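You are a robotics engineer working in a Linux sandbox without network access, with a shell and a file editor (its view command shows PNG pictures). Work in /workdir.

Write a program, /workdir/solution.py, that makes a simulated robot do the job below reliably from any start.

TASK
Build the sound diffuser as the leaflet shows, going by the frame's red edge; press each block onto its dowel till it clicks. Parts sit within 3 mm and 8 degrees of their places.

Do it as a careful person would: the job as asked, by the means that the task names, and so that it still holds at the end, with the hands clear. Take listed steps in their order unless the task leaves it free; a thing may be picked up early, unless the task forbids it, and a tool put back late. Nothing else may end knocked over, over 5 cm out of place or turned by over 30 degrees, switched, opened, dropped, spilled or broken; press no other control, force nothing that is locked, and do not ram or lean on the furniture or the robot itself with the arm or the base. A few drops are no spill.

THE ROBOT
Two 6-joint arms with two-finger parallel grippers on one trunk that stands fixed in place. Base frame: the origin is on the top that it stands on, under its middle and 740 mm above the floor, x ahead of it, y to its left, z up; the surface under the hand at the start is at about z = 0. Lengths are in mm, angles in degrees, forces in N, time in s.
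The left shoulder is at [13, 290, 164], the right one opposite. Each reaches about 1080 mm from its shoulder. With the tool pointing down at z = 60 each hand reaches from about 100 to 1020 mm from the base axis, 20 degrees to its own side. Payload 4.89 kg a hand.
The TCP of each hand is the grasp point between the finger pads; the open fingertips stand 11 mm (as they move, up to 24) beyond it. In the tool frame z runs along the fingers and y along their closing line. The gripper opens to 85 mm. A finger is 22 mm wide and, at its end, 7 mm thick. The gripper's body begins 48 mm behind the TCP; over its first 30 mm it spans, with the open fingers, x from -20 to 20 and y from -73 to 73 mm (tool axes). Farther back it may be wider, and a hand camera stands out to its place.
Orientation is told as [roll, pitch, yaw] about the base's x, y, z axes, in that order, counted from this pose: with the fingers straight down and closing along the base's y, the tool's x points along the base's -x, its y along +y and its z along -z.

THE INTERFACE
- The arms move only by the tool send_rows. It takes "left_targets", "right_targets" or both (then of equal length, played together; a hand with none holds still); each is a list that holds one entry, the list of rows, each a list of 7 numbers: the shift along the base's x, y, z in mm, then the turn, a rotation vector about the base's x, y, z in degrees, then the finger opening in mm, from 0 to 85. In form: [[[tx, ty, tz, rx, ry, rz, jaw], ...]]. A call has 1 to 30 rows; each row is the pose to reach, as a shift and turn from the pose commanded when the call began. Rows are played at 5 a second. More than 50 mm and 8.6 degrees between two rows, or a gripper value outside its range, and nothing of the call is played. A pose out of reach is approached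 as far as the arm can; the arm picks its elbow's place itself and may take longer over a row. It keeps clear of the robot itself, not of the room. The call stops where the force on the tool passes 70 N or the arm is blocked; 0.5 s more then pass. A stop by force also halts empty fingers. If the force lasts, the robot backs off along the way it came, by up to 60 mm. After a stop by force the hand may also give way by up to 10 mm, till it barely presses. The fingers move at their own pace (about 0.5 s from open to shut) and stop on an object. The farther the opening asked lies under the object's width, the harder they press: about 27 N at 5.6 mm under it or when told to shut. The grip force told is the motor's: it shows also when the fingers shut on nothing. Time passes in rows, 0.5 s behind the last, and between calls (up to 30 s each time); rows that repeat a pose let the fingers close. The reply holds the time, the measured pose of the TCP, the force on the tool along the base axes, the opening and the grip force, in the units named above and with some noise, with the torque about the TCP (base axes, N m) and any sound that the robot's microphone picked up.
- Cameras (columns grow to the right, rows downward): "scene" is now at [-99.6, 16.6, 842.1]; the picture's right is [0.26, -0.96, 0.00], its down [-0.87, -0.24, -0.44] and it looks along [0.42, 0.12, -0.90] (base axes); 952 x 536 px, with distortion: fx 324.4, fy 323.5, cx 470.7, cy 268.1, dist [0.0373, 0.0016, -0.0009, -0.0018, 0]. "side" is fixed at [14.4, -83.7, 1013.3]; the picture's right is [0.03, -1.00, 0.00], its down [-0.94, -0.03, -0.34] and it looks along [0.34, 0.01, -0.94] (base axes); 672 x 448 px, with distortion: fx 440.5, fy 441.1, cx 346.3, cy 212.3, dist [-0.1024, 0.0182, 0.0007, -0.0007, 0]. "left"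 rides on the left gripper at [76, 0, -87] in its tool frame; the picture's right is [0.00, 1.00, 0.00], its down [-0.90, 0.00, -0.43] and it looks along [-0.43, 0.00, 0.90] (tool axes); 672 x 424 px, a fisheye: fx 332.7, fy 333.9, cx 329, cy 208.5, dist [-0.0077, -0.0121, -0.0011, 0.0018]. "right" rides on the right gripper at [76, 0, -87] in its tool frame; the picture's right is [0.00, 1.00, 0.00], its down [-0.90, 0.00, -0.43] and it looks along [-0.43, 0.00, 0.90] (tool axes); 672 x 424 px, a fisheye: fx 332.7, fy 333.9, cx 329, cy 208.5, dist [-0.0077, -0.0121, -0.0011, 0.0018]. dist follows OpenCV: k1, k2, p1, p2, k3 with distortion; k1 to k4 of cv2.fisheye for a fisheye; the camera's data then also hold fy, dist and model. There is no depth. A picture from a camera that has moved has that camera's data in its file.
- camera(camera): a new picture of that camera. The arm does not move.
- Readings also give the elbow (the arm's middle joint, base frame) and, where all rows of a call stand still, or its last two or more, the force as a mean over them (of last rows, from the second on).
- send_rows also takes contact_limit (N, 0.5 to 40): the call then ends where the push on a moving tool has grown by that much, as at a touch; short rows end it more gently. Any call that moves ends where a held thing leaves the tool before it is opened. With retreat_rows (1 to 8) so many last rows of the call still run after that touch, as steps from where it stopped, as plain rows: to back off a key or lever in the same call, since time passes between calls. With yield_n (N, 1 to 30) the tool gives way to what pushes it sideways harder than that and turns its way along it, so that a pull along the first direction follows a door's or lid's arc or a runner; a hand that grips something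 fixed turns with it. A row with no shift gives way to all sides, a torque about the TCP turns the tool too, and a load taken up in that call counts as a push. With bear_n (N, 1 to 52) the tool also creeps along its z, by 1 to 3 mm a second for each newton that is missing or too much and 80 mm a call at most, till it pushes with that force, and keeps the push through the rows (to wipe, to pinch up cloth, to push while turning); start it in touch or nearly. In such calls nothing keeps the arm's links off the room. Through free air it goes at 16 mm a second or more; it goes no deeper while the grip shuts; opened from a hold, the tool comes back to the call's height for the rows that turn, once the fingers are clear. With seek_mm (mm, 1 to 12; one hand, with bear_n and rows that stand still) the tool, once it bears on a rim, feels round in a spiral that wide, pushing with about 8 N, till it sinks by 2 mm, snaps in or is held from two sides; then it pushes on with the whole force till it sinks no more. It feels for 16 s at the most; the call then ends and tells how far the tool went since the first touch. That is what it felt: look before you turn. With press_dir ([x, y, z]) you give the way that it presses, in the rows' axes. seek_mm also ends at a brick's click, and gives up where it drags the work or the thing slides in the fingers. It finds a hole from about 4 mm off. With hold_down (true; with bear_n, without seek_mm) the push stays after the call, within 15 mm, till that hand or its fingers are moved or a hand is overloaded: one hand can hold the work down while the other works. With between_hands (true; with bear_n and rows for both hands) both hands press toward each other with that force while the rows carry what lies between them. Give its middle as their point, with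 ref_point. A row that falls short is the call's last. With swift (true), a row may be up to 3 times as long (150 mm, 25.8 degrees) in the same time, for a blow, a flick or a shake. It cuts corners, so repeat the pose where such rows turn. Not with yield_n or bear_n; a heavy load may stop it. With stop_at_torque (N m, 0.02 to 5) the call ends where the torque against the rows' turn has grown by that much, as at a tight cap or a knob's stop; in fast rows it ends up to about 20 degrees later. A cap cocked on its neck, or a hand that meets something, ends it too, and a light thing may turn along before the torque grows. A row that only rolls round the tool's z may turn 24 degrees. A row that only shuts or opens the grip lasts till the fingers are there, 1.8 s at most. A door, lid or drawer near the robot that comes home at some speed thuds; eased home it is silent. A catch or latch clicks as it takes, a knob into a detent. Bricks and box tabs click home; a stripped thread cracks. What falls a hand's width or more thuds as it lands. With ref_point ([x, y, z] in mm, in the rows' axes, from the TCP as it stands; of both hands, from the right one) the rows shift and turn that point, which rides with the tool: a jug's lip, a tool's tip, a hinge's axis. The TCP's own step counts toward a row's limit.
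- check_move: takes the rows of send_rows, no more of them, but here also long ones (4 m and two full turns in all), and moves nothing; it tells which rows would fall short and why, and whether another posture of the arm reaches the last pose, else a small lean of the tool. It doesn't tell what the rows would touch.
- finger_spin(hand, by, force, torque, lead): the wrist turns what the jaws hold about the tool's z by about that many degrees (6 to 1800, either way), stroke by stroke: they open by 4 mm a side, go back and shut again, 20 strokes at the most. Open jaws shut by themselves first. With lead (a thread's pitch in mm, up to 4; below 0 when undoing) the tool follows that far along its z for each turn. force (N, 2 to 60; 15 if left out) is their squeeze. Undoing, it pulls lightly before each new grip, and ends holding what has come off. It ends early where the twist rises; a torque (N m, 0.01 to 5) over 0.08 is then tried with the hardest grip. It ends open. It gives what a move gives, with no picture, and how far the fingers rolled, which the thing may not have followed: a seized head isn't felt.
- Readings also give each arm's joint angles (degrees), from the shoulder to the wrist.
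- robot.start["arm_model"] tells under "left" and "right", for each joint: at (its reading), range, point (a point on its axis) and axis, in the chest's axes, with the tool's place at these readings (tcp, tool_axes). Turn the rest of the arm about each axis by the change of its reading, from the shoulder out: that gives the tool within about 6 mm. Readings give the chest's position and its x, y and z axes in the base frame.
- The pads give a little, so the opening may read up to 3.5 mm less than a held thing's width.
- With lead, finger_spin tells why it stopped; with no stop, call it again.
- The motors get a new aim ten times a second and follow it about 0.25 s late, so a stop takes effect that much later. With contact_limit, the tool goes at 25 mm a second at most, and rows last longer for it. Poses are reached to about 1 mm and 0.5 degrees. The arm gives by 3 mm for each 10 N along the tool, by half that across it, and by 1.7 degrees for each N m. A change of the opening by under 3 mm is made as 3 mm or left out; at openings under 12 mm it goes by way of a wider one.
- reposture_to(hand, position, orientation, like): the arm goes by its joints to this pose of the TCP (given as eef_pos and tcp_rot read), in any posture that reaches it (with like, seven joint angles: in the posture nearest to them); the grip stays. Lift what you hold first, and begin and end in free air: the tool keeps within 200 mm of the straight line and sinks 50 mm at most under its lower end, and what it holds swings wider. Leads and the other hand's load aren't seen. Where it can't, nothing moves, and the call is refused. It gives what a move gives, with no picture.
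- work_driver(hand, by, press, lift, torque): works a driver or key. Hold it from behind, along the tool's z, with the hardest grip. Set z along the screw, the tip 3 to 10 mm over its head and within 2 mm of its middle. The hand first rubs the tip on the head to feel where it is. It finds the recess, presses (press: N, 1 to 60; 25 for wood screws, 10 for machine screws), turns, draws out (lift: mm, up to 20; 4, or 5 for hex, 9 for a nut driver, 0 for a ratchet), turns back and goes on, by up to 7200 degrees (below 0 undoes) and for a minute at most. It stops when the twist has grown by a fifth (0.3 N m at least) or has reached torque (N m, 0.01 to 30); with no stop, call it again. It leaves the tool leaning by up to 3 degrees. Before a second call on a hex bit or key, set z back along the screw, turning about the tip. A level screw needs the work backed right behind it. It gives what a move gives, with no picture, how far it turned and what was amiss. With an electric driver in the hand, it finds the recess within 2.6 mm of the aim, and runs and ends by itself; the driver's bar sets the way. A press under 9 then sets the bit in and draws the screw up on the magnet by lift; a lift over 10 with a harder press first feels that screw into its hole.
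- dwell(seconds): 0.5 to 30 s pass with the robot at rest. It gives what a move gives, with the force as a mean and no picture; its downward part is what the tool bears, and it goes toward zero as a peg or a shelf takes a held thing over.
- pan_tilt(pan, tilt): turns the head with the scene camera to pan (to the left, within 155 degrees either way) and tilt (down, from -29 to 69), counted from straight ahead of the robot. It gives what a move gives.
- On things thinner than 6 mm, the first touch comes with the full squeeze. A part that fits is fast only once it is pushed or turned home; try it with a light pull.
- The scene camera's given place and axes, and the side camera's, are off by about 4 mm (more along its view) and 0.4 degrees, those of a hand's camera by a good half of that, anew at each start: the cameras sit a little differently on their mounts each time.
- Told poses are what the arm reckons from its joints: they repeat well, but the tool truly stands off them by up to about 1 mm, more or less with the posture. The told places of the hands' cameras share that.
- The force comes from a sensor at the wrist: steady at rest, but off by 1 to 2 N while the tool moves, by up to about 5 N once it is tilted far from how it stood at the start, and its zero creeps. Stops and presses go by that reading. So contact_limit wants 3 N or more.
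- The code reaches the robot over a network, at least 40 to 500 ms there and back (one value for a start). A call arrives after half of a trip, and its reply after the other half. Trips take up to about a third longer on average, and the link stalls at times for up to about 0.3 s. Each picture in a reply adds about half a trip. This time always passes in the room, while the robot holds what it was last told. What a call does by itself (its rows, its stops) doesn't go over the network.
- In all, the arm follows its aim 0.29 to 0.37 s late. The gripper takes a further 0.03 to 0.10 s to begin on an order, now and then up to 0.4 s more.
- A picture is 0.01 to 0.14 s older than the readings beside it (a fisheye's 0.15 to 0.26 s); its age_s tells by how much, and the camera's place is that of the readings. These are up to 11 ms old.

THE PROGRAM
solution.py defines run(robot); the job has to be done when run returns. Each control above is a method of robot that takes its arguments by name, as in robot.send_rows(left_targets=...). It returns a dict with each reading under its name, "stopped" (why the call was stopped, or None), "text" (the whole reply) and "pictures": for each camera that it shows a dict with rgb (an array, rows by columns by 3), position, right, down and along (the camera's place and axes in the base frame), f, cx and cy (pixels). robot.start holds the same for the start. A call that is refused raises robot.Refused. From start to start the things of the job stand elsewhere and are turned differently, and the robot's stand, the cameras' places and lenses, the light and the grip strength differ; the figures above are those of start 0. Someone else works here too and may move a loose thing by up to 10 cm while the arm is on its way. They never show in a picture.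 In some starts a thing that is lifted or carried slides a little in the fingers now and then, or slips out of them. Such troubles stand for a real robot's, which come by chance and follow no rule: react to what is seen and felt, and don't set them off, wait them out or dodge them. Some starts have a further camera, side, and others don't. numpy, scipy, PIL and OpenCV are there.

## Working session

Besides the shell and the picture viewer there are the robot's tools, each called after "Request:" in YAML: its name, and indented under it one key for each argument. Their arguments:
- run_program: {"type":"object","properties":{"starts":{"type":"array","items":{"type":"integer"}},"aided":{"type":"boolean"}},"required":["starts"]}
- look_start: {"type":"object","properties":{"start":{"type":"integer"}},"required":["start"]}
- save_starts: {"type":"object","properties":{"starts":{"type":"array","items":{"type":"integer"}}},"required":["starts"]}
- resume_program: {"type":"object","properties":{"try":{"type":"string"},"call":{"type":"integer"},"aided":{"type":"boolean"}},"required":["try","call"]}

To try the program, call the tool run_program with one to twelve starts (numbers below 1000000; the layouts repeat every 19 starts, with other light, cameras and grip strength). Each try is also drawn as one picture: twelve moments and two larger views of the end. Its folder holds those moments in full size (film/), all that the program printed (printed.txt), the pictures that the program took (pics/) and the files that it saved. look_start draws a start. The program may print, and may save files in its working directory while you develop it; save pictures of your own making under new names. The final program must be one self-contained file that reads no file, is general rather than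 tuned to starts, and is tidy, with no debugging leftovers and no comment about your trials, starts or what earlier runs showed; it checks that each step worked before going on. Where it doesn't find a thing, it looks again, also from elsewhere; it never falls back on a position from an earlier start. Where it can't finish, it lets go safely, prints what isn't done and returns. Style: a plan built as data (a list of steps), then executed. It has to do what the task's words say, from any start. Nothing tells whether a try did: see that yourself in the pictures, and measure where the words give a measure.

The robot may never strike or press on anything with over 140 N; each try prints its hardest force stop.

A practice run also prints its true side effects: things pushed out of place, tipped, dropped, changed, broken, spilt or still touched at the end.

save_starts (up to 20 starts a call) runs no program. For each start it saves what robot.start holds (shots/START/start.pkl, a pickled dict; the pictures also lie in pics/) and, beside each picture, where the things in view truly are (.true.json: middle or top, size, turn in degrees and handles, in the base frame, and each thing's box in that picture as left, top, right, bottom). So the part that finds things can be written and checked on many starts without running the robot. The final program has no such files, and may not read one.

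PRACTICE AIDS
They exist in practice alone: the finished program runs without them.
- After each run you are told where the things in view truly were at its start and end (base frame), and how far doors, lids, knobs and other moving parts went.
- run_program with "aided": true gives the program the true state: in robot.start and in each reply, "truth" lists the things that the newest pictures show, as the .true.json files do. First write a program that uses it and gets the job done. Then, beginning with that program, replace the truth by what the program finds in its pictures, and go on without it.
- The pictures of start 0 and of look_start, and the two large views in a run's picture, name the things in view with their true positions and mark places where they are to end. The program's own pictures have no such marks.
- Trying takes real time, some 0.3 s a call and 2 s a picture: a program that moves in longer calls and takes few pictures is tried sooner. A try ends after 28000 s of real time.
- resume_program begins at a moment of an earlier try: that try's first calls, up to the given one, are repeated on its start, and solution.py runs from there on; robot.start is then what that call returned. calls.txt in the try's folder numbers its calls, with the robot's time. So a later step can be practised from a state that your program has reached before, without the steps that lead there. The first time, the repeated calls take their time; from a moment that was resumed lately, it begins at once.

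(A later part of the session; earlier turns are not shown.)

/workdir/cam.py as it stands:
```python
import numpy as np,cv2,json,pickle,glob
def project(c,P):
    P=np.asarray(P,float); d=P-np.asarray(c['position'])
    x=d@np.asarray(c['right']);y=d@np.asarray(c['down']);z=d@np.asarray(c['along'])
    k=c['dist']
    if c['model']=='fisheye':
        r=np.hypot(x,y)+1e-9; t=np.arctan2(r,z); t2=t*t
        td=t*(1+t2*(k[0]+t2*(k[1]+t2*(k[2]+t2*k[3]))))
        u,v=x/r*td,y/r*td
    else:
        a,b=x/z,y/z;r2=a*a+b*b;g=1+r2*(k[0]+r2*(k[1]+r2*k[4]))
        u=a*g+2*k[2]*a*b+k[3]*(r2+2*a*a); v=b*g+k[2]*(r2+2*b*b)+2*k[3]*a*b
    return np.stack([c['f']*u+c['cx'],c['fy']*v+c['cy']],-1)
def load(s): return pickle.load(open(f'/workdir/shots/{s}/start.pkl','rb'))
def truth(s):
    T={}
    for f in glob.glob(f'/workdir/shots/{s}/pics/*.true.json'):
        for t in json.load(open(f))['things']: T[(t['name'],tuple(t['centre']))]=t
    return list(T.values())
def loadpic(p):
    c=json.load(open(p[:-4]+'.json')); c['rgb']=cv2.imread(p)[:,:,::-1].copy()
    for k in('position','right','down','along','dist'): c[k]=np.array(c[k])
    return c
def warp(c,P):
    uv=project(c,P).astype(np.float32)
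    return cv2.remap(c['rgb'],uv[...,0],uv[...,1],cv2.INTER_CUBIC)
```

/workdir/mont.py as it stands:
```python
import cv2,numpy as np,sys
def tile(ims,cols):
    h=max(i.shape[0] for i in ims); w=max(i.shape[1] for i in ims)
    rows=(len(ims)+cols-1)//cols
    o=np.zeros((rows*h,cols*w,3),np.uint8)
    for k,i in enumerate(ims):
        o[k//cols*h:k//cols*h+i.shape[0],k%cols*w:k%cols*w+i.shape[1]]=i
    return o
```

View /workdir/v/a.png

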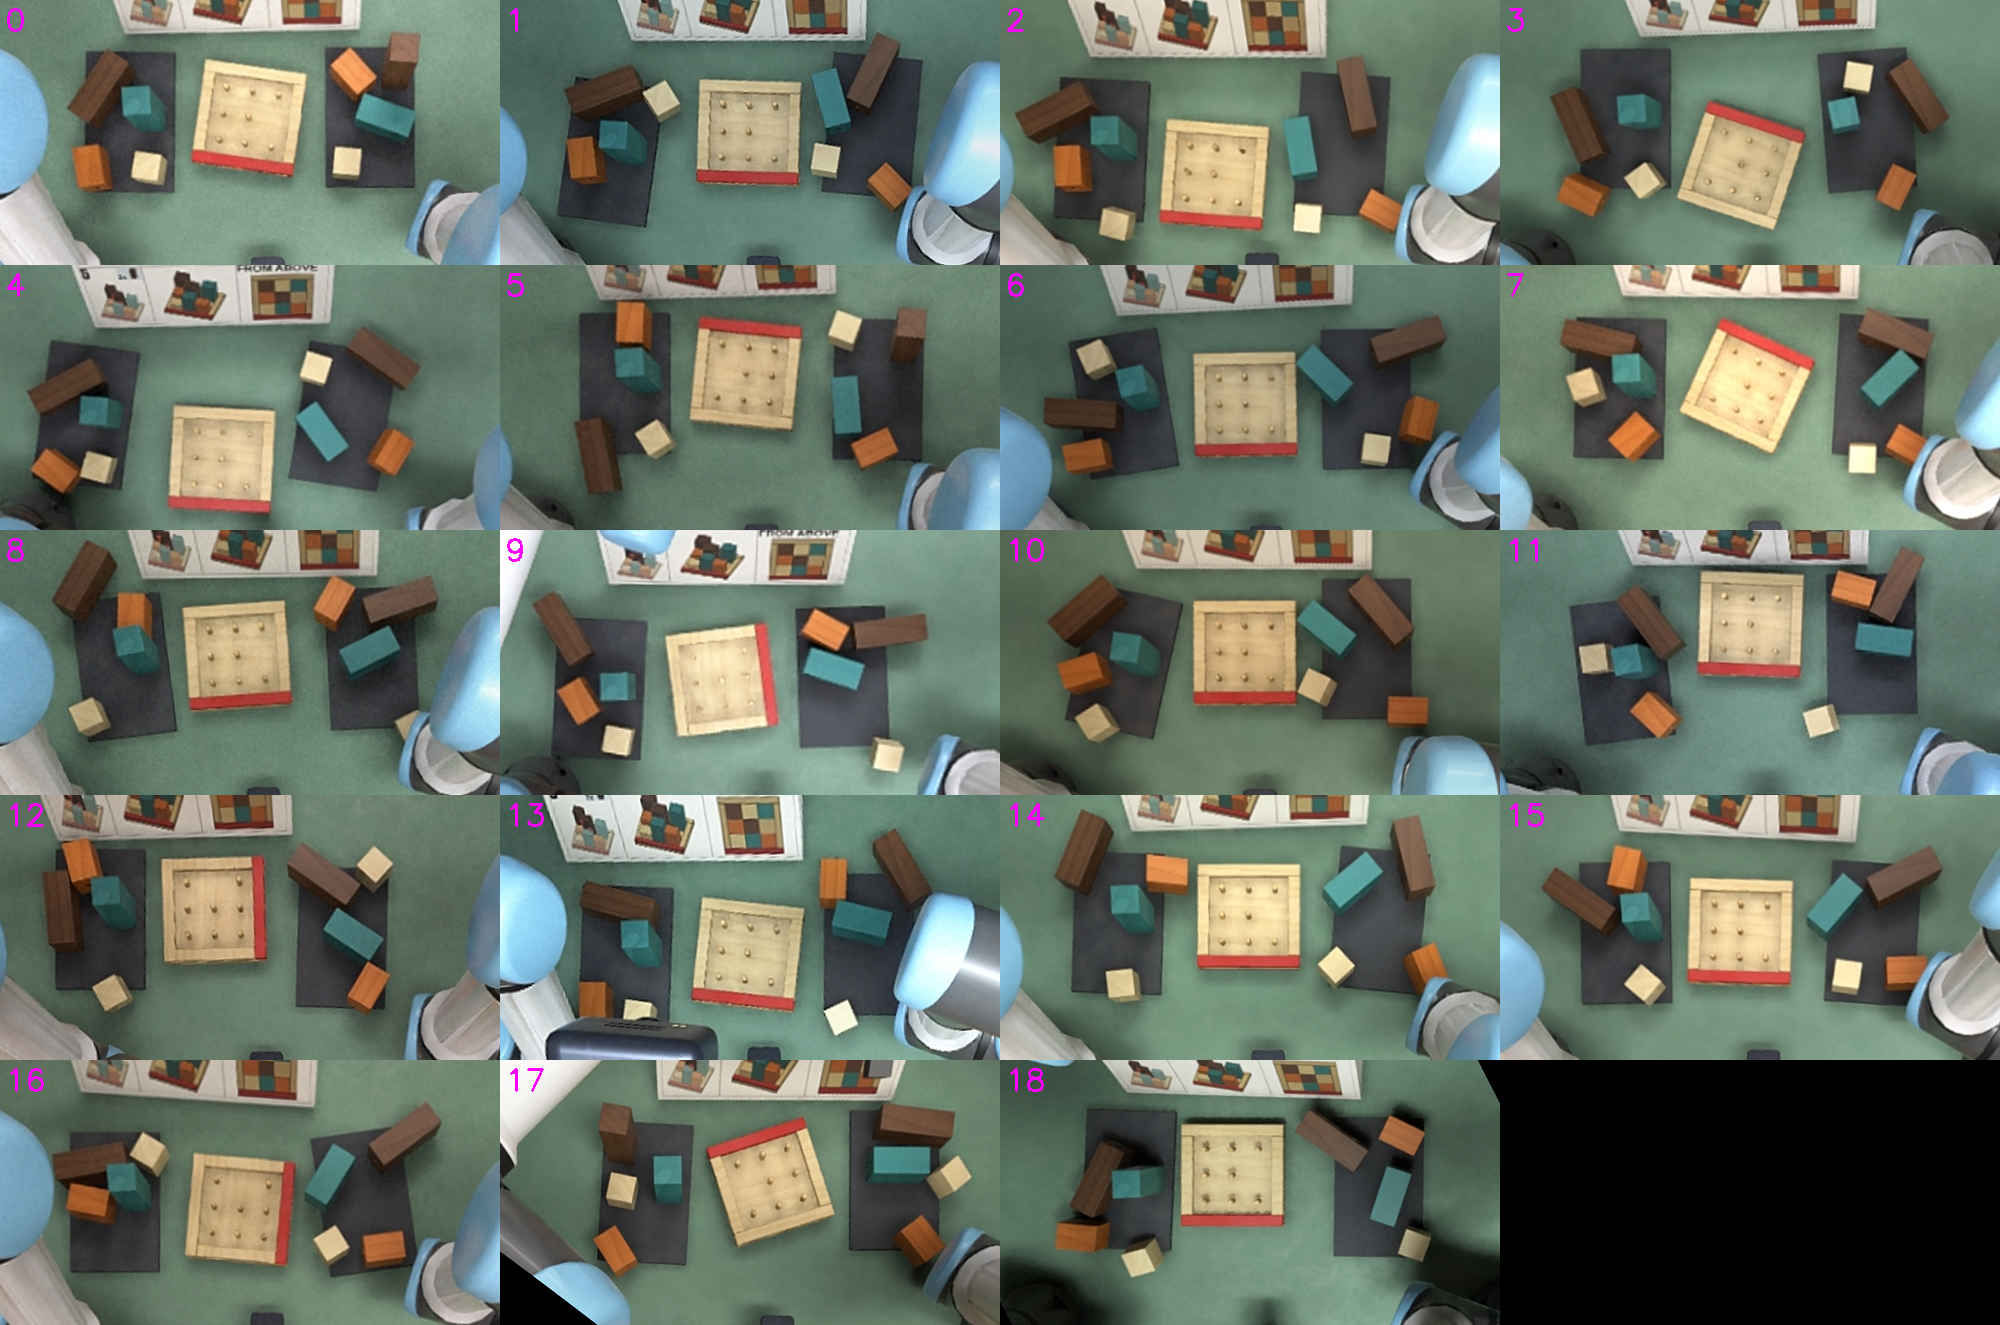

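Request:
look_start:
  start: 14

```text
time_s: 0.0
left_eef_pos: [556.2, 75.4, 347.8]
left_tcp_rot: [0.0, 0.0, 0.0]
left_contact_force: [0.0, 0.0, 0.0]
left_moment: [0.0, 0.0, 0.0]
left_finger_gap: 85.1
left_grasp_force: 0.0
left_joint angles: [22.0, 13.2, 0.0, 75.1, 88.3, 90.0, 22.0]
left_elbow: [146.9, 377.0, 577.9]
right_eef_pos: [436.1, -403.3, 295.1]
right_tcp_rot: [-0.1, -0.1, 0.0]
right_contact_force: [0.0, 0.0, 0.0]
right_moment: [0.0, 0.0, 0.0]
right_finger_gap: 85.1
right_grasp_force: 0.0
right_joint angles: [-18.2, -19.2, 0.0, 113.3, 94.3, 90.1, -18.2]
right_elbow: [-70.0, -370.0, 566.0]
chest position: [0.2, 0.0, 164.0]
chest axes: [[1.0, -0.0002, 0.0], [0.0002, 1.0, 0.0], [0.0, 0.0, 1.0]]
head pan, tilt: [4.0, 61.9]
pictures: runs/002_start14/pics/000_scene.png, runs/002_start14/pics/000_right.png, runs/002_start14/pics/000_left.png, runs/002_start14/pics/000_side.png
```

```bash
cd /workdir; python3 -c "
import cv2
i=cv2.imread('runs/002_start14/pics/000_side.png')
cv2.imwrite('v/d.png',cv2.resize(i[100:350,130:500],None,fx=3,fy=3,interpolation=cv2.INTER_CUBIC))"; ls runs/002_start14/*
```

```text
000_left.json
000_left.png
000_right.json
000_right.png
000_scene.json
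000_scene.png
000_side.json
000_side.png
```

View /workdir/v/d.png

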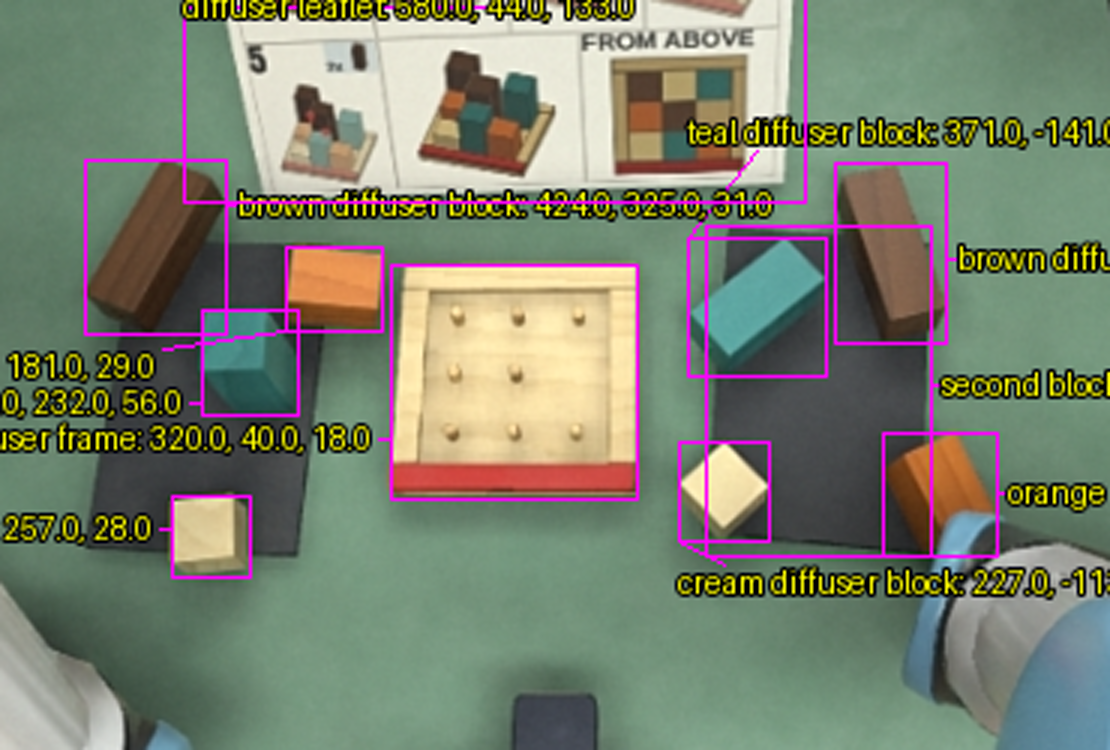

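```bash
cd /workdir; cat > solution.py <<'E'
import numpy as np, pickle, time
from scipy.spatial.transform import Rotation as Rot
R0=np.diag([-1.,1,-1])
def rot(rpy): return Rot.from_euler('xyz',rpy,degrees=True).as_matrix()@R0
def run(robot):
    S={'r':robot.start}
    def pose(h): return np.array(S['r'][h+'_eef_pos']),rot(S['r'][h+'_tcp_rot'])
    def move(h,p,R,jaw=85,**k):
        p0,Ra=pose(h); d=np.array(p)-p0; w=Rot.from_matrix(R@Ra.T).as_rotvec(degrees=True)
        n=int(max(1,np.ceil(np.linalg.norm(d)/40),np.ceil(np.linalg.norm(w)/8)))
        rows=[[*(d*i/n),*(w*i/n),jaw] for i in range(1,n+1)]
        t=time.time()
        S['r']=robot.send_rows(**{h+'_targets':[rows]},**k)
        print('MOVE',h,p,round(time.time()-t,2),S['r']['stopped'],list(S['r']['pictures']),pose(h)[0],S['r'][h+'_tcp_rot'],S['r'][h+'_joint angles'])
    print([m for m in dir(robot) if not m.startswith('_')])
    move('left',[556,75,400],rot([0,0,0]))
    print(S['r']['text']); print(list(S['r']))
    move('left',[330,40,330],rot([0,0,0]))
    r=robot.camera(camera='left'); print(r['text'],list(r))
    move('left',[330,40,120],rot([0,0,0])); robot.camera(camera='left')
    move('left',[330,40,70],rot([0,0,0])); robot.camera(camera='left')
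    move('left',[320,40,200],rot([0,0,0]))
    move('left',[280,40,100],rot([0,-35,0])); robot.camera(camera='left')
    move('left',[330,260,220],rot([0,0,0])); robot.camera(camera='left')
    move('left',[330,260,220],rot([0,0,90])); robot.camera(camera='left')
    move('right',[330,-190,220],rot([0,0,0])); robot.camera(camera='right')
    move('right',[330,-190,220],rot([0,0,90])); robot.camera(camera='right')
    robot.camera(camera='side');robot.camera(camera='scene')
    r=robot.check_move(right_targets=[[[0,0,0,60,0,0,85],[0,0,0,0,60,0,85],[0,0,0,0,-60,0,85],[-200,0,0,0,0,0,85],[0,300,0,0,0,0,85]]]); print(r)
E
```

```text
(no output)
```

Request:
run_program:
  starts: [14]

```text
start 14: the program ran to its end; ended at 24 s after 21 calls; force stops 0; side effects: none; picture: runs/003_start14/film.png
truly, at the start (base frame, mm): diffuser frame middle [320.0, 40.0, 18.0], turned -90.0 degrees; cream diffuser block middle [195.0, 257.0, 28.0], turned 6.0 degrees; cream diffuser block middle [227.0, -113.0, 28.0], turned -137.0 degrees; orange diffuser block middle [388.0, 181.0, 29.0], turned -92.0 degrees; orange diffuser block middle [224.0, -270.0, 29.0], turned -96.0 degrees; teal diffuser block middle [316.0, 232.0, 56.0], turned -88.0 degrees; teal diffuser block middle [371.0, -141.0, 31.0], turned -17.0 degrees; brown diffuser block middle [424.0, 325.0, 31.0], turned -18.0 degrees; brown diffuser block middle [416.0, -246.0, 31.0], turned -13.0 degrees; diffuser leaflet middle [580.0, 44.0, 133.0], turned -88.0 degrees; second block board middle [319.0, -191.0, 4.0], turned -95.0 degrees
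truly, at the end (base frame, mm): diffuser frame middle [320.0, 40.0, 18.0], turned -90.0 degrees; cream diffuser block middle [195.0, 257.0, 28.0], turned 6.0 degrees; cream diffuser block middle [227.0, -113.0, 28.0], turned -137.0 degrees; orange diffuser block middle [388.0, 181.0, 29.0], turned -92.0 degrees; orange diffuser block middle [224.0, -270.0, 29.0], turned -96.0 degrees; teal diffuser block middle [316.0, 232.0, 56.0], turned -88.0 degrees; teal diffuser block middle [371.0, -141.0, 31.0], turned -17.0 degrees; brown diffuser block middle [424.0, 325.0, 31.0], turned -18.0 degrees; brown diffuser block middle [416.0, -246.0, 31.0], turned -13.0 degrees; second block board middle [319.0, -191.0, 4.0], turned -95.0 degrees; first block board middle [312.0, 275.0, 4.0], turned -92.0 degrees; diffuser leaflet middle [580.0, 44.0, 133.0], turned -88.0 degrees
  75.2 399.8] [0.0, -0.1, 0.0] [22.0, 13.9, 0.0, 66.6, 80.5, 90.0, 22.0]
time_s: 1.2
left_eef_pos: [555.7, 75.2, 399.8]
left_tcp_rot: [0.0, -0.1, 0.0]
left_contact_force: [-0.4, 0.1, -0.3]
left_moment: [0.0, -0.06, -0.02]
left_finger_gap: 85.1
left_grasp_force: 0.1
left_joint angles: [22.0, 13.9, 0.0, 66.6, 80.5, 90.0, 22.0]
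left_elbow: [152.0, 374.9, 576.9]
right_eef_pos: [436.1, -403.3, 295.1]
right_tcp_rot: [-0.1, -0.1, 0.0]
right_contact_force: [0.2, 0.2, 0.1]
right_moment: [-0.03, 0.01, 0.0]
right_finger_gap: 85.1
right_grasp_force: 0.1
right_joint angles: [-18.2, -19.2, 0.0, 113.3, 94.3, 90.1, -18.2]
right_elbow: [-70.1, -370.1, 564.8]
left joints allow a turn about the tool's z of: [190.0, -150.0]
chest position: [0.2, 0.0, 164.0]
chest axes: [[1.0, 0.0, 0.0], [0.0, 1.0, 0.0], [0.0, 0.0, 1.0]]
head pan, tilt: [4.0, 61.9]
['stopped', 'text', 'time_s', 'left_eef_pos', 'left_tcp_rot', 'left_contact_force', 'left_moment', 'left_finger_gap', 'left_grasp_force', 'left_joint angles', 'left_elbow', 'right_eef_pos', 'right_tcp_rot', 'right_contact_force', 'right_moment', 'right_finger_gap', 'right_grasp_force', 'right_joint angles', 'right_elbow', "left joints allow a turn about the tool's z of", 'chest position', 'chest axes', 'head pan, tilt', 'pictures']
MOVE left [330, 40, 330] 1.6 None [] [329.7  39.4 330.1] [0.0, -0.2, 0.1] [38.0, -6.1, 0.0, 98.3, 92.3, 90.1, 38.1]
taken ['stopped', 'text', 'taken', 'pictures']
MOVE left [330, 40, 120] 1.79 None [] [330.3  40.1 120.5] [0.0, 0.0, 0.0] [37.8, 3.5, 0.0, 121.6, 125.2, 90.0, 37.9]
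MOVE left [330, 40, 70] 1.06 None [] [330.2  40.3  69.3] [0.0, 0.0, 0.0] [37.9, 8.7, 0.0, 125.3, 134.0, 90.0, 37.9]
MOVE left [320, 40, 200] 1.4 None [] [319.5  40.2 200.1] [0.0, -0.1, 0.0] [38.7, -3.2, 0.0, 115.1, 112.0, 90.0, 38.8]
MOVE left [280, 40, 100] 1.48 None [] [280.1  39.3 100.8] [0.1, -34.7, 0.1] [57.7, 6.4, 0.0, 138.6, 165.1, 118.9, 52.6]
MOVE left [330, 260, 220] 2.03 None [] [329.3 260.5 219.3] [-0.4, 0.1, -0.1] [5.0, -28.4, 0.0, 129.6, 101.2, 89.6, 4.8]
MOVE left [330, 260, 220] 2.61 None [] [331.2 260.4 219.8] [0.1, 0.1, 90.2] [5.2, -28.0, 0.0, 129.4, 101.3, 89.9, 95.4]
MOVE right [330, -190, 220] 1.82 None [] [ 329.5 -190.3  219.9] [-0.3, -0.1, 0.0] [18.4, -20.8, 0.0, 125.5, 104.7, 90.3, 18.5]
MOVE right [330, -190, 220] 2.31 None [] [ 330.  -189.4  219.6] [0.1, 0.2, 90.0] [18.4, -20.5, 0.0, 125.3, 104.6, 90.2, -71.6]
{'stopped': None, 'text': 'every row is in reach', 'every row is in reach': '', 'pictures': {}}
```

```bash
cd /workdir; ls runs/003_start14 runs/003_start14/pics; head -c 400 runs/003_start14/printed.txt; python3 -c "
from mont import *
import glob
fs=sorted(glob.glob('runs/003_start14/pics/*.png'));fs=[f for f in fs if '/000_' not in f]
cv2.imwrite('v/a.png',tile([cv2.imread(f) for f in fs[:9]],3))"
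```

```text
runs/003_start14:
calls.txt
film
film.png
pics
printed.txt
solution.py

runs/003_start14/pics:
000_left.json
000_left.png
000_right.json
000_right.png
000_scene.json
000_scene.png
000_side.json
000_side.png
003_left.json
003_left.png
006_left.json
006_left.png
008_left.json
008_left.png
012_left.json
012_left.png
014_left.json
014_left.png
017_left.json
017_left.png
019_right.json
019_right.png
022_right.json
022_right.png
023_side.json
023_side.png
024_scene.json
024_scene.png
['Refused', 'start']
MOVE left [556, 75, 400] 0.93 None [] [555.7  75.2 399.8] [0.0, -0.1, 0.0] [22.0, 13.9, 0.0, 66.6, 80.5, 90.0, 22.0]
time_s: 1.2
left_eef_pos: [555.7, 75.2, 399.8]
left_tcp_rot: [0.0, -0.1, 0.0]
left_contact_force: [-0.4, 0.1, -0.3]
left_moment: [0.0, -0.06, -0.02]
left_finger_gap: 85.1
left_grasp_force: 0.1
left_joint angles: [22.0, 13.9, 0.0, 66.6, 80.5, 90.0, 22.0]
left_elb
```

View /workdir/v/a.png

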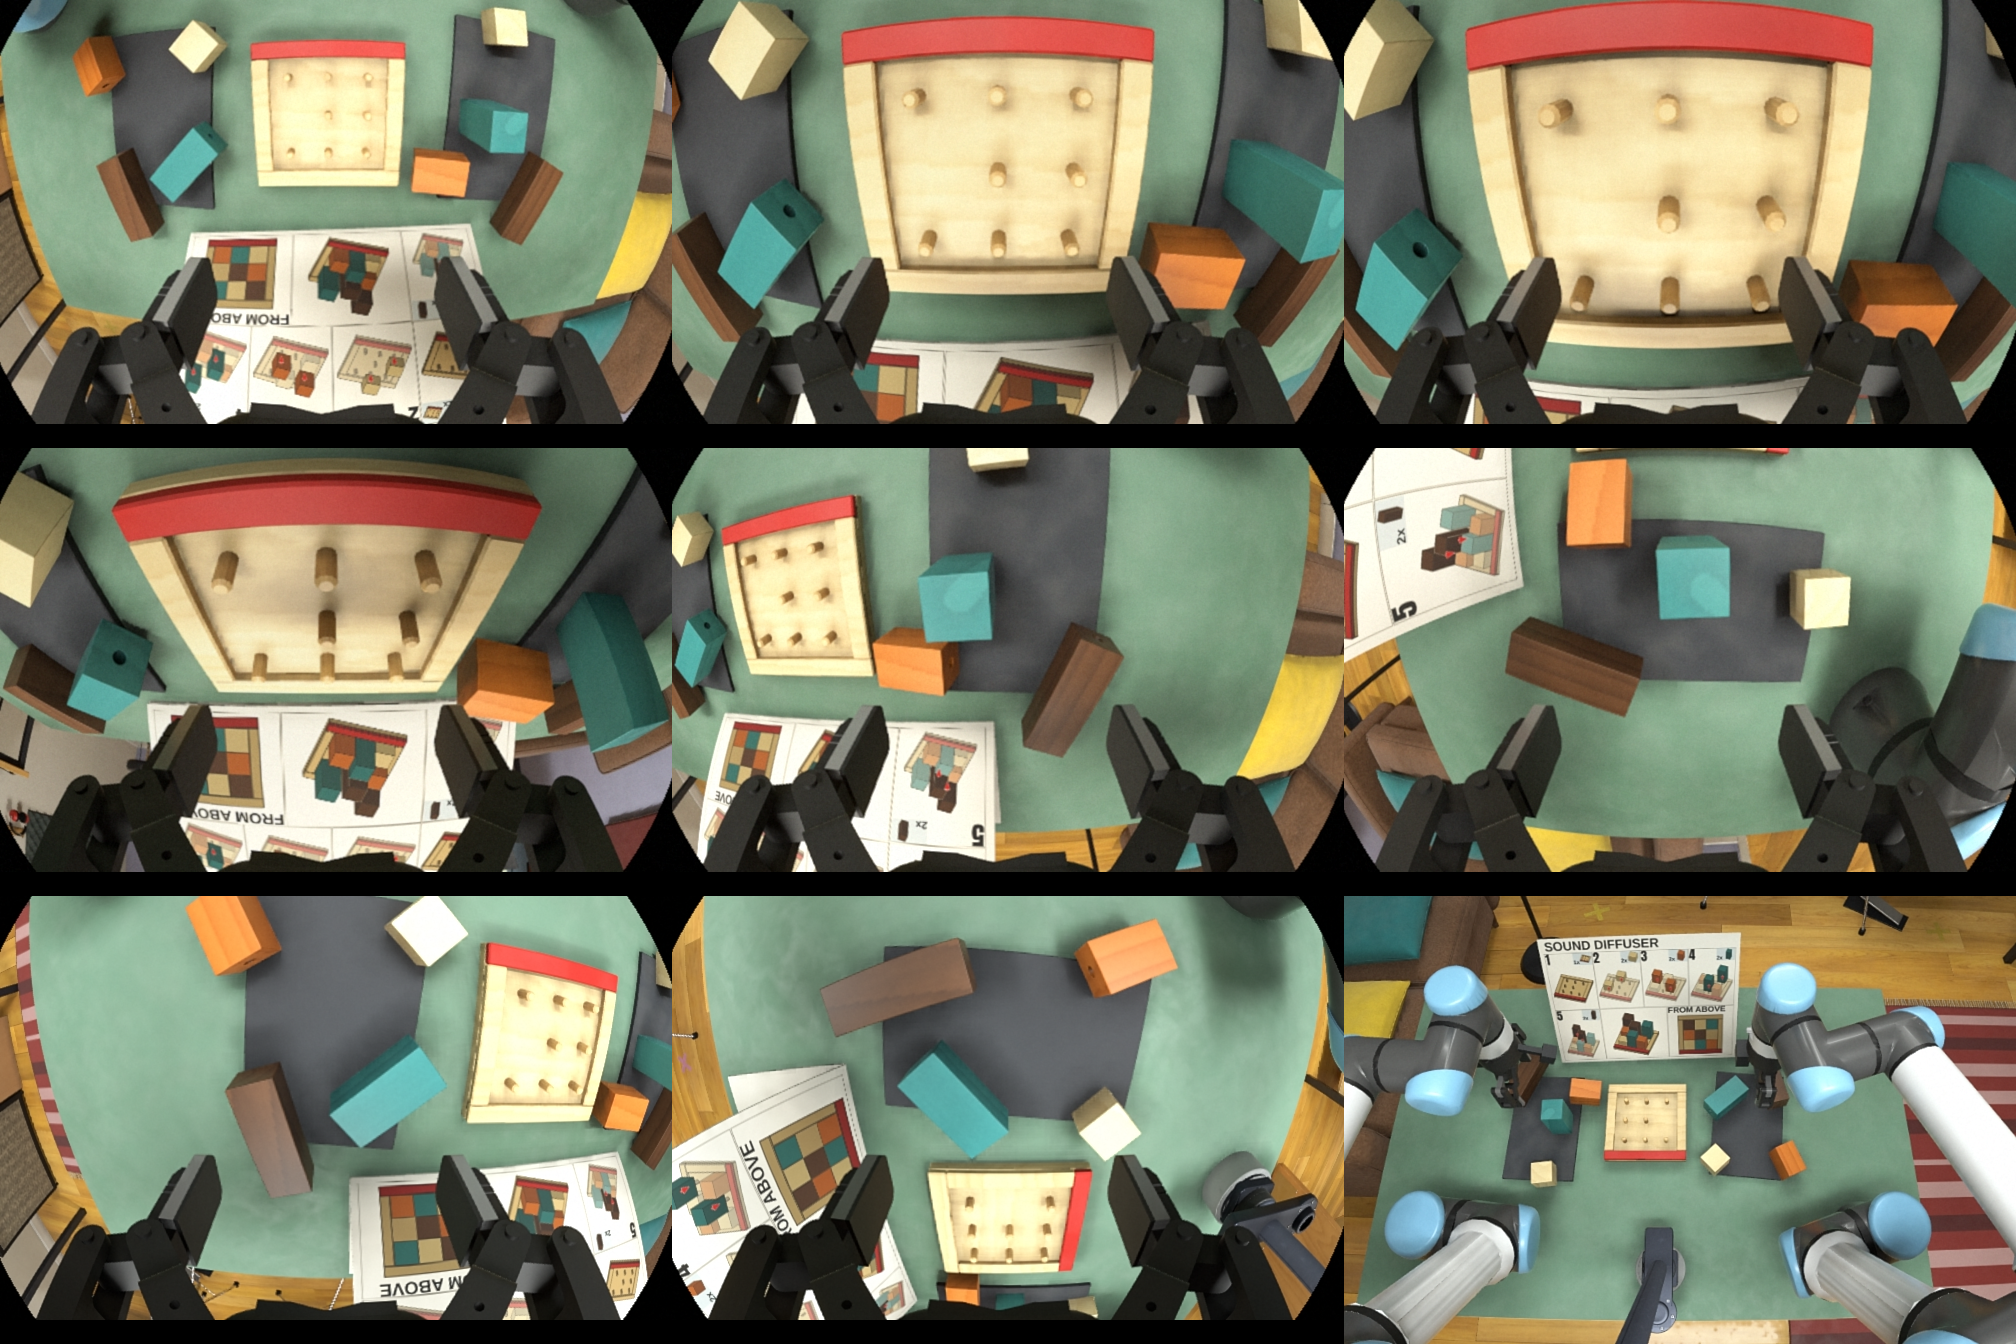

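```bash
cd /workdir; python3 -c "
from mont import *
from cam import *
c=loadpic('runs/003_start14/pics/008_left.png');d=loadpic('runs/003_start14/pics/012_left.png')
cv2.imwrite('v/a.png',np.vstack([cv2.resize(c['rgb'][0:370,90:560,::-1],None,fx=2.2,fy=2.2,interpolation=cv2.INTER_CUBIC),cv2.resize(d['rgb'][0:260,90:560,::-1],None,fx=2.2,fy=2.2,interpolation=cv2.INTER_CUBIC)]))"; cat runs/003_start14/calls.txt | cut -c1-150 | head -8
```

```text
1 1.2 s send_rows
2 3.3 s send_rows
3 3.4 s camera
4 5.6 s send_rows
5 5.7 s camera
6 7.1 s send_rows
7 7.2 s camera
8 9.0 s send_rows
```

View /workdir/v/a.png

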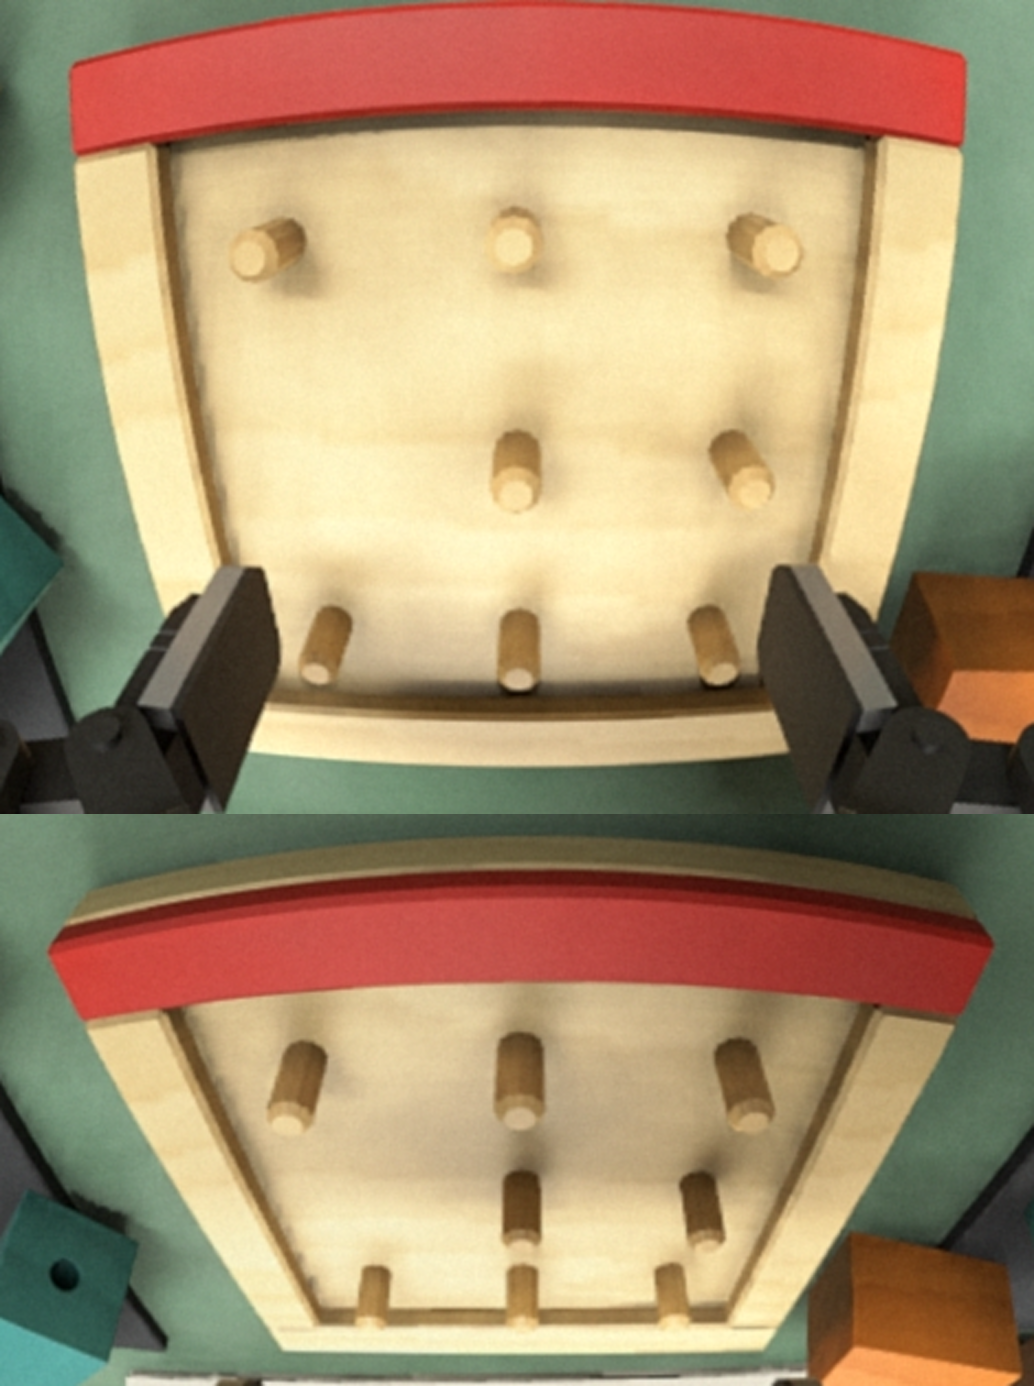

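```bash
cd /workdir; cat >> cam.py <<'E'
def rays(c,uv):
    uv=np.asarray(uv,float); a=(uv[...,0]-c['cx'])/c['f']; b=(uv[...,1]-c['cy'])/c['fy']; k=c['dist']
    if c['model']=='fisheye':
        td=np.hypot(a,b)+1e-9; t=td.copy()
        for _ in range(8):
            t2=t*t; t=td/(1+t2*(k[0]+t2*(k[1]+t2*(k[2]+t2*k[3]))))
        x,y,z=a/td*np.sin(t),b/td*np.sin(t),np.cos(t)
    else:
        x,y=a.copy(),b.copy()
        for _ in range(12):
            r2=x*x+y*y;g=1+r2*(k[0]+r2*(k[1]+r2*k[4]))
            x,y=(a-2*k[2]*x*y-k[3]*(r2+2*x*x))/g,(b-k[2]*(r2+2*y*y)-2*k[3]*x*y)/g
        z=np.ones_like(x)
    d=x[...,None]*c['right']+y[...,None]*c['down']+z[...,None]*c['along']
    return d/np.linalg.norm(d,axis=-1,keepdims=True)
def tri(obs):
    A=np.zeros((3,3));b=np.zeros(3)
    for c,uv in obs:
        d=rays(c,uv);M=np.eye(3)-np.outer(d,d);A+=M;b+=M@c['position']
    return np.linalg.solve(A,b)
E
python3 -c "
from cam import *
np.set_printoptions(precision=1,suppress=True)
c=loadpic('runs/003_start14/pics/008_left.png');d=loadpic('runs/003_start14/pics/012_left.png')
print(c['position'],d['position'])
f=lambda x,y:((x+.5)/2.2-.5+90,(y+.5)/2.2-.5)
for n,a,b in [('tip',(250,259),(289,1123)),('tip',(514,246),(519,1118)),('tip',(779,256),(752,1121)),('tip',(516,497),(522,1239)),('tip',(753,494),(708,1242)),('tip',(317,674),(372,1322)),('tip',(720,673),(672,1321)),('base',(332,622),(375,1274)),('base',(711,621),(669,1274)),('base',(279,240),(302,1058)),('base',(517,449),(522,1184)),('redcorner',(73,72),(51,953)),('redcorner',(966,64),(992,945)),('redin',(76,153),(88,1021)),('redin',(963,148),(954,1020)),('rimin',(152,146),(162,1012))]:
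    print(n,tri([(c,f(*a)),(d,f(b[0],b[1]-814))])-[320,40,0])
"
```

```text
[253.8  40.  155.8] [167.7  38.6 128.7]
tip [-46.7 -48.4  33.7]
tip [-47.3  -2.2  34.4]
tip [-46.9  44.   33.4]
tip [ 1.5 -2.  30.7]
tip [ 0.4 45.  32.1]
tip [ 49.4 -49.1  30.5]
tip [48.9 44.9 30.5]
base [ 45.3 -48.4  15.7]
base [44.1 44.7 16.5]
base [-47.3 -49.1  15.4]
base [-2.1 -2.  16.4]
redcorner [-88.5 -91.5  21.9]
redcorner [-89.4  87.9  20.9]
redin [-70.9 -90.1  23.5]
redin [-71.3  85.6  24. ]
rimin [-69.5 -72.5  22.3]
```

```bash
cd /workdir; cat > exp_head.py <<'E'
import numpy as np, pickle, time
from scipy.spatial.transform import Rotation as Rot
R0=np.diag([-1.,1,-1])
def rot(rpy): return Rot.from_euler('xyz',rpy,degrees=True).as_matrix()@R0
class X:
    def __init__(s,robot): s.b=robot; s.r=robot.start
    def pose(s,h): return np.array(s.r[h+'_eef_pos']),rot(s.r[h+'_tcp_rot'])
    def show(s,h,tag=''):
        r=s.r
        extra=[l for l in r['text'].split('\n') if not l.startswith(('left','right','chest','head','time'))]
        print(tag,h[0],r['time_s'],r['stopped'],r[h+'_eef_pos'],r[h+'_tcp_rot'],'F',r[h+'_contact_force'],'gap',r[h+'_finger_gap'],r[h+'_grasp_force'],extra)
    def move(s,h,p,R,jaw=85,step=40,hold=0,quiet=False,**k):
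        p0,Ra=s.pose(h); d=np.array(p)-p0; w=Rot.from_matrix(R@Ra.T).as_rotvec(degrees=True)
        n=int(max(1,np.ceil(np.linalg.norm(d)/step),np.ceil(np.linalg.norm(w)/8)))
        rows=[[*(d*i/n),*(w*i/n),jaw] for i in range(1,n+1)]; rows+=[rows[-1]]*hold
        s.r=s.b.send_rows(**{h+'_targets':[rows]},**k)
        if not quiet: s.show(h)
    def rel(s,h,d,jaw,n=1,hold=0,**k):
        rows=[[*(np.array(d,float)*i/n),0,0,0,jaw] for i in range(1,n+1)]; rows+=[rows[-1]]*hold
        s.r=s.b.send_rows(**{h+'_targets':[rows]},**k); s.show(h,'rel')
E
cat exp_head.py > solution.py; cat >> solution.py <<'E'
def run(robot):
    x=X(robot); h='right'; q=dict(quiet=True)
    x.move('left',[450,330,400],rot([0,0,0]),**q)
    x.move(h,[227,-113,200],rot([0,0,43]),**q)
    x.move(h,[227,-113,45],rot([0,0,43]),70,**q); robot.camera(camera=h)
    x.rel(h,[0,0,0],0,hold=1); robot.camera(camera=h)
    x.move(h,[227,-113,150],rot([0,0,43]),0); robot.camera(camera=h)
    x.move(h,[367,40,110],rot([0,0,0]),0); robot.camera(camera=h)
    x.move(h,[367,40,82],rot([0,0,0]),0); robot.camera(camera=h)
    x.rel(h,[0,0,-35],0,n=7,contact_limit=6)
    for i in range(8):
        x.rel(h,[0,0,-2],0,hold=2)
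        if abs(x.r[h+'_contact_force'][2])>45: break
    robot.camera(camera=h)
    x.rel(h,[0,0,0],65,hold=1)
    x.move(h,[367,40,150],rot([0,0,0]),65); robot.camera(camera=h)
    # photograph the right gripper with the left camera
    x.move(h,[330,-60,300],rot([0,0,90]),60,**q)
    x.move('left',[330,150,330],rot([-65,0,0])@Rot.from_euler('z',90,degrees=True).as_matrix(),85); robot.camera(camera='left')
    x.move(h,[330,-60,300],rot([0,0,0]),60,**q); robot.camera(camera='left')
    for p,t in((0,10),(70,10),(140,10),(-70,10),(-140,10)):
        robot.pan_tilt(pan=p,tilt=t); robot.camera(camera='scene')
E
```

```text
(no output)
```

Request:
run_program:
  starts: [14]

```text
start 14: the program ran to its end; ended at 56 s after 40 calls; force stops 0; side effects: none; picture: runs/004_start14/film.png
truly, at the start (base frame, mm): diffuser frame middle [320.0, 40.0, 18.0], turned -90.0 degrees; cream diffuser block middle [195.0, 257.0, 28.0], turned 6.0 degrees; cream diffuser block middle [227.0, -113.0, 28.0], turned -137.0 degrees; orange diffuser block middle [388.0, 181.0, 29.0], turned -92.0 degrees; orange diffuser block middle [224.0, -270.0, 29.0], turned -96.0 degrees; teal diffuser block middle [316.0, 232.0, 56.0], turned -88.0 degrees; teal diffuser block middle [371.0, -141.0, 31.0], turned -17.0 degrees; brown diffuser block middle [424.0, 325.0, 31.0], turned -18.0 degrees; brown diffuser block middle [416.0, -246.0, 31.0], turned -13.0 degrees; diffuser leaflet middle [580.0, 44.0, 133.0], turned -88.0 degrees; second block board middle [319.0, -191.0, 4.0], turned -95.0 degrees
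truly, at the end (base frame, mm): diffuser frame middle [320.0, 40.0, 18.0], turned -90.0 degrees; cream diffuser block middle [195.0, 257.0, 28.0], turned 6.0 degrees; cream diffuser block middle [366.0, 40.0, 35.0], turned 180.0 degrees; orange diffuser block middle [388.0, 181.0, 29.0], turned -92.0 degrees; orange diffuser block middle [225.0, -270.0, 29.0], turned -95.0 degrees; teal diffuser block middle [316.0, 232.0, 56.0], turned -88.0 degrees; teal diffuser block middle [371.0, -141.0, 31.0], turned -21.0 degrees; brown diffuser block middle [424.0, 325.0, 31.0], turned -18.0 degrees; brown diffuser block middle [416.0, -246.0, 31.0], turned -18.0 degrees; second block board middle [319.0, -191.0, 4.0], turned -95.0 degrees; diffuser leaflet middle [580.0, 44.0, 133.0], turned -88.0 degrees; first block board middle [312.0, 275.0, 4.0], turned -92.0 degrees
rel r 9.0 None [227.7, -112.9, 45.0] [0.1, 0.0, 43.1] F [0.1, 0.2, 0.3] gap 44.8 36.5 []
 r 10.8 None [226.7, -113.0, 150.1] [0.0, 0.0, 42.8] F [-0.3, -0.2, -0.7] gap 44.8 36.7 []
 r 13.1 None [367.4, 40.5, 109.3] [-0.3, -0.1, -0.1] F [0.0, -0.2, -0.4] gap 44.8 36.9 []
 r 14.3 None [367.1, 39.5, 82.6] [0.3, -0.1, -0.1] F [-0.3, -0.1, -0.5] gap 44.8 37.1 []
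rel r 16.9 stopped in row 7 (right hand): the force on the tool changed by as much as was asked; the commanded pose now lies on the row's line, as far along as the tool got [366.8, 40.0, 53.3] [0.3, -0.1, -0.1] F [0.1, 0.1, 1.1] gap 44.8 36.1 ["stopped in row 7 (right hand): the force on the tool changed by as much as was asked; the commanded pose now lies on the row's line, as far along as the tool got"]
rel r 18.4 None [366.9, 40.1, 53.2] [0.3, -0.1, -0.1] F [-0.6, -0.4, 5.1] gap 44.8 36.8 []
rel r 19.8 None [366.9, 40.3, 53.1] [0.3, -0.1, -0.1] F [-1.7, -1.5, 10.3] gap 44.8 37.6 []
rel r 21.3 None [366.9, 40.2, 53.1] [0.5, -0.1, -0.1] F [-3.0, -0.4, 14.8] gap 44.8 36.7 []
rel r 22.7 None [366.9, 40.3, 53.0] [0.3, -0.1, -0.1] F [-4.2, -4.2, 20.6] gap 44.8 36.7 []
rel r 24.1 None [366.8, 40.2, 51.9] [0.4, -0.1, -0.1] F [-5.6, -2.8, 22.7] gap 44.8 37.0 ['heard: snap']
rel r 25.6 None [366.8, 40.2, 51.8] [0.2, -0.2, -0.1] F [-6.0, -5.9, 27.5] gap 44.8 37.2 []
rel r 27.0 None [367.3, 40.2, 49.2] [0.2, -0.2, -0.1] F [-4.7, -5.6, 25.5] gap 44.8 36.4 []
rel r 28.5 None [367.7, 40.3, 46.9] [0.2, -0.2, -0.1] F [-4.4, -5.6, 25.2] gap 44.8 37.1 []
rel r 30.6 None [367.7, 40.2, 46.9] [0.2, -0.2, -0.1] F [0.1, 0.0, 0.4] gap 65.3 0.1 []
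 r 32.0 None [366.3, 40.0, 139.8] [0.3, 0.2, -0.1] F [-0.2, -0.2, -0.1] gap 65.3 0.0 []
 l 39.4 None [330.2, 150.3, 330.0] [-0.1, -65.1, -89.7] F [0.0, 0.7, 1.6] gap 85.1 0.1 []
```

```bash
cd /workdir; python3 -c "
from mont import *
import glob
fs=sorted(glob.glob('runs/004_start14/pics/*.png'));fs=[f for f in fs if '/000_' not in f]
print([f[-13:] for f in fs])
cv2.imwrite('v/a.png',tile([cv2.imread(f) for f in fs[:9]],3))
cv2.imwrite('v/b.png',tile([cv2.resize(cv2.imread(f),None,fx=.65,fy=.65,interpolation=cv2.INTER_AREA) for f in fs[9:]],3))"
```

```text
['005_right.png', '007_right.png', '010_right.png', '012_right.png', '014_right.png', '027_right.png', '030_right.png', '/034_left.png', '/037_left.png', '039_scene.png', '041_scene.png', '043_scene.png', '045_scene.png', '047_scene.png']
```

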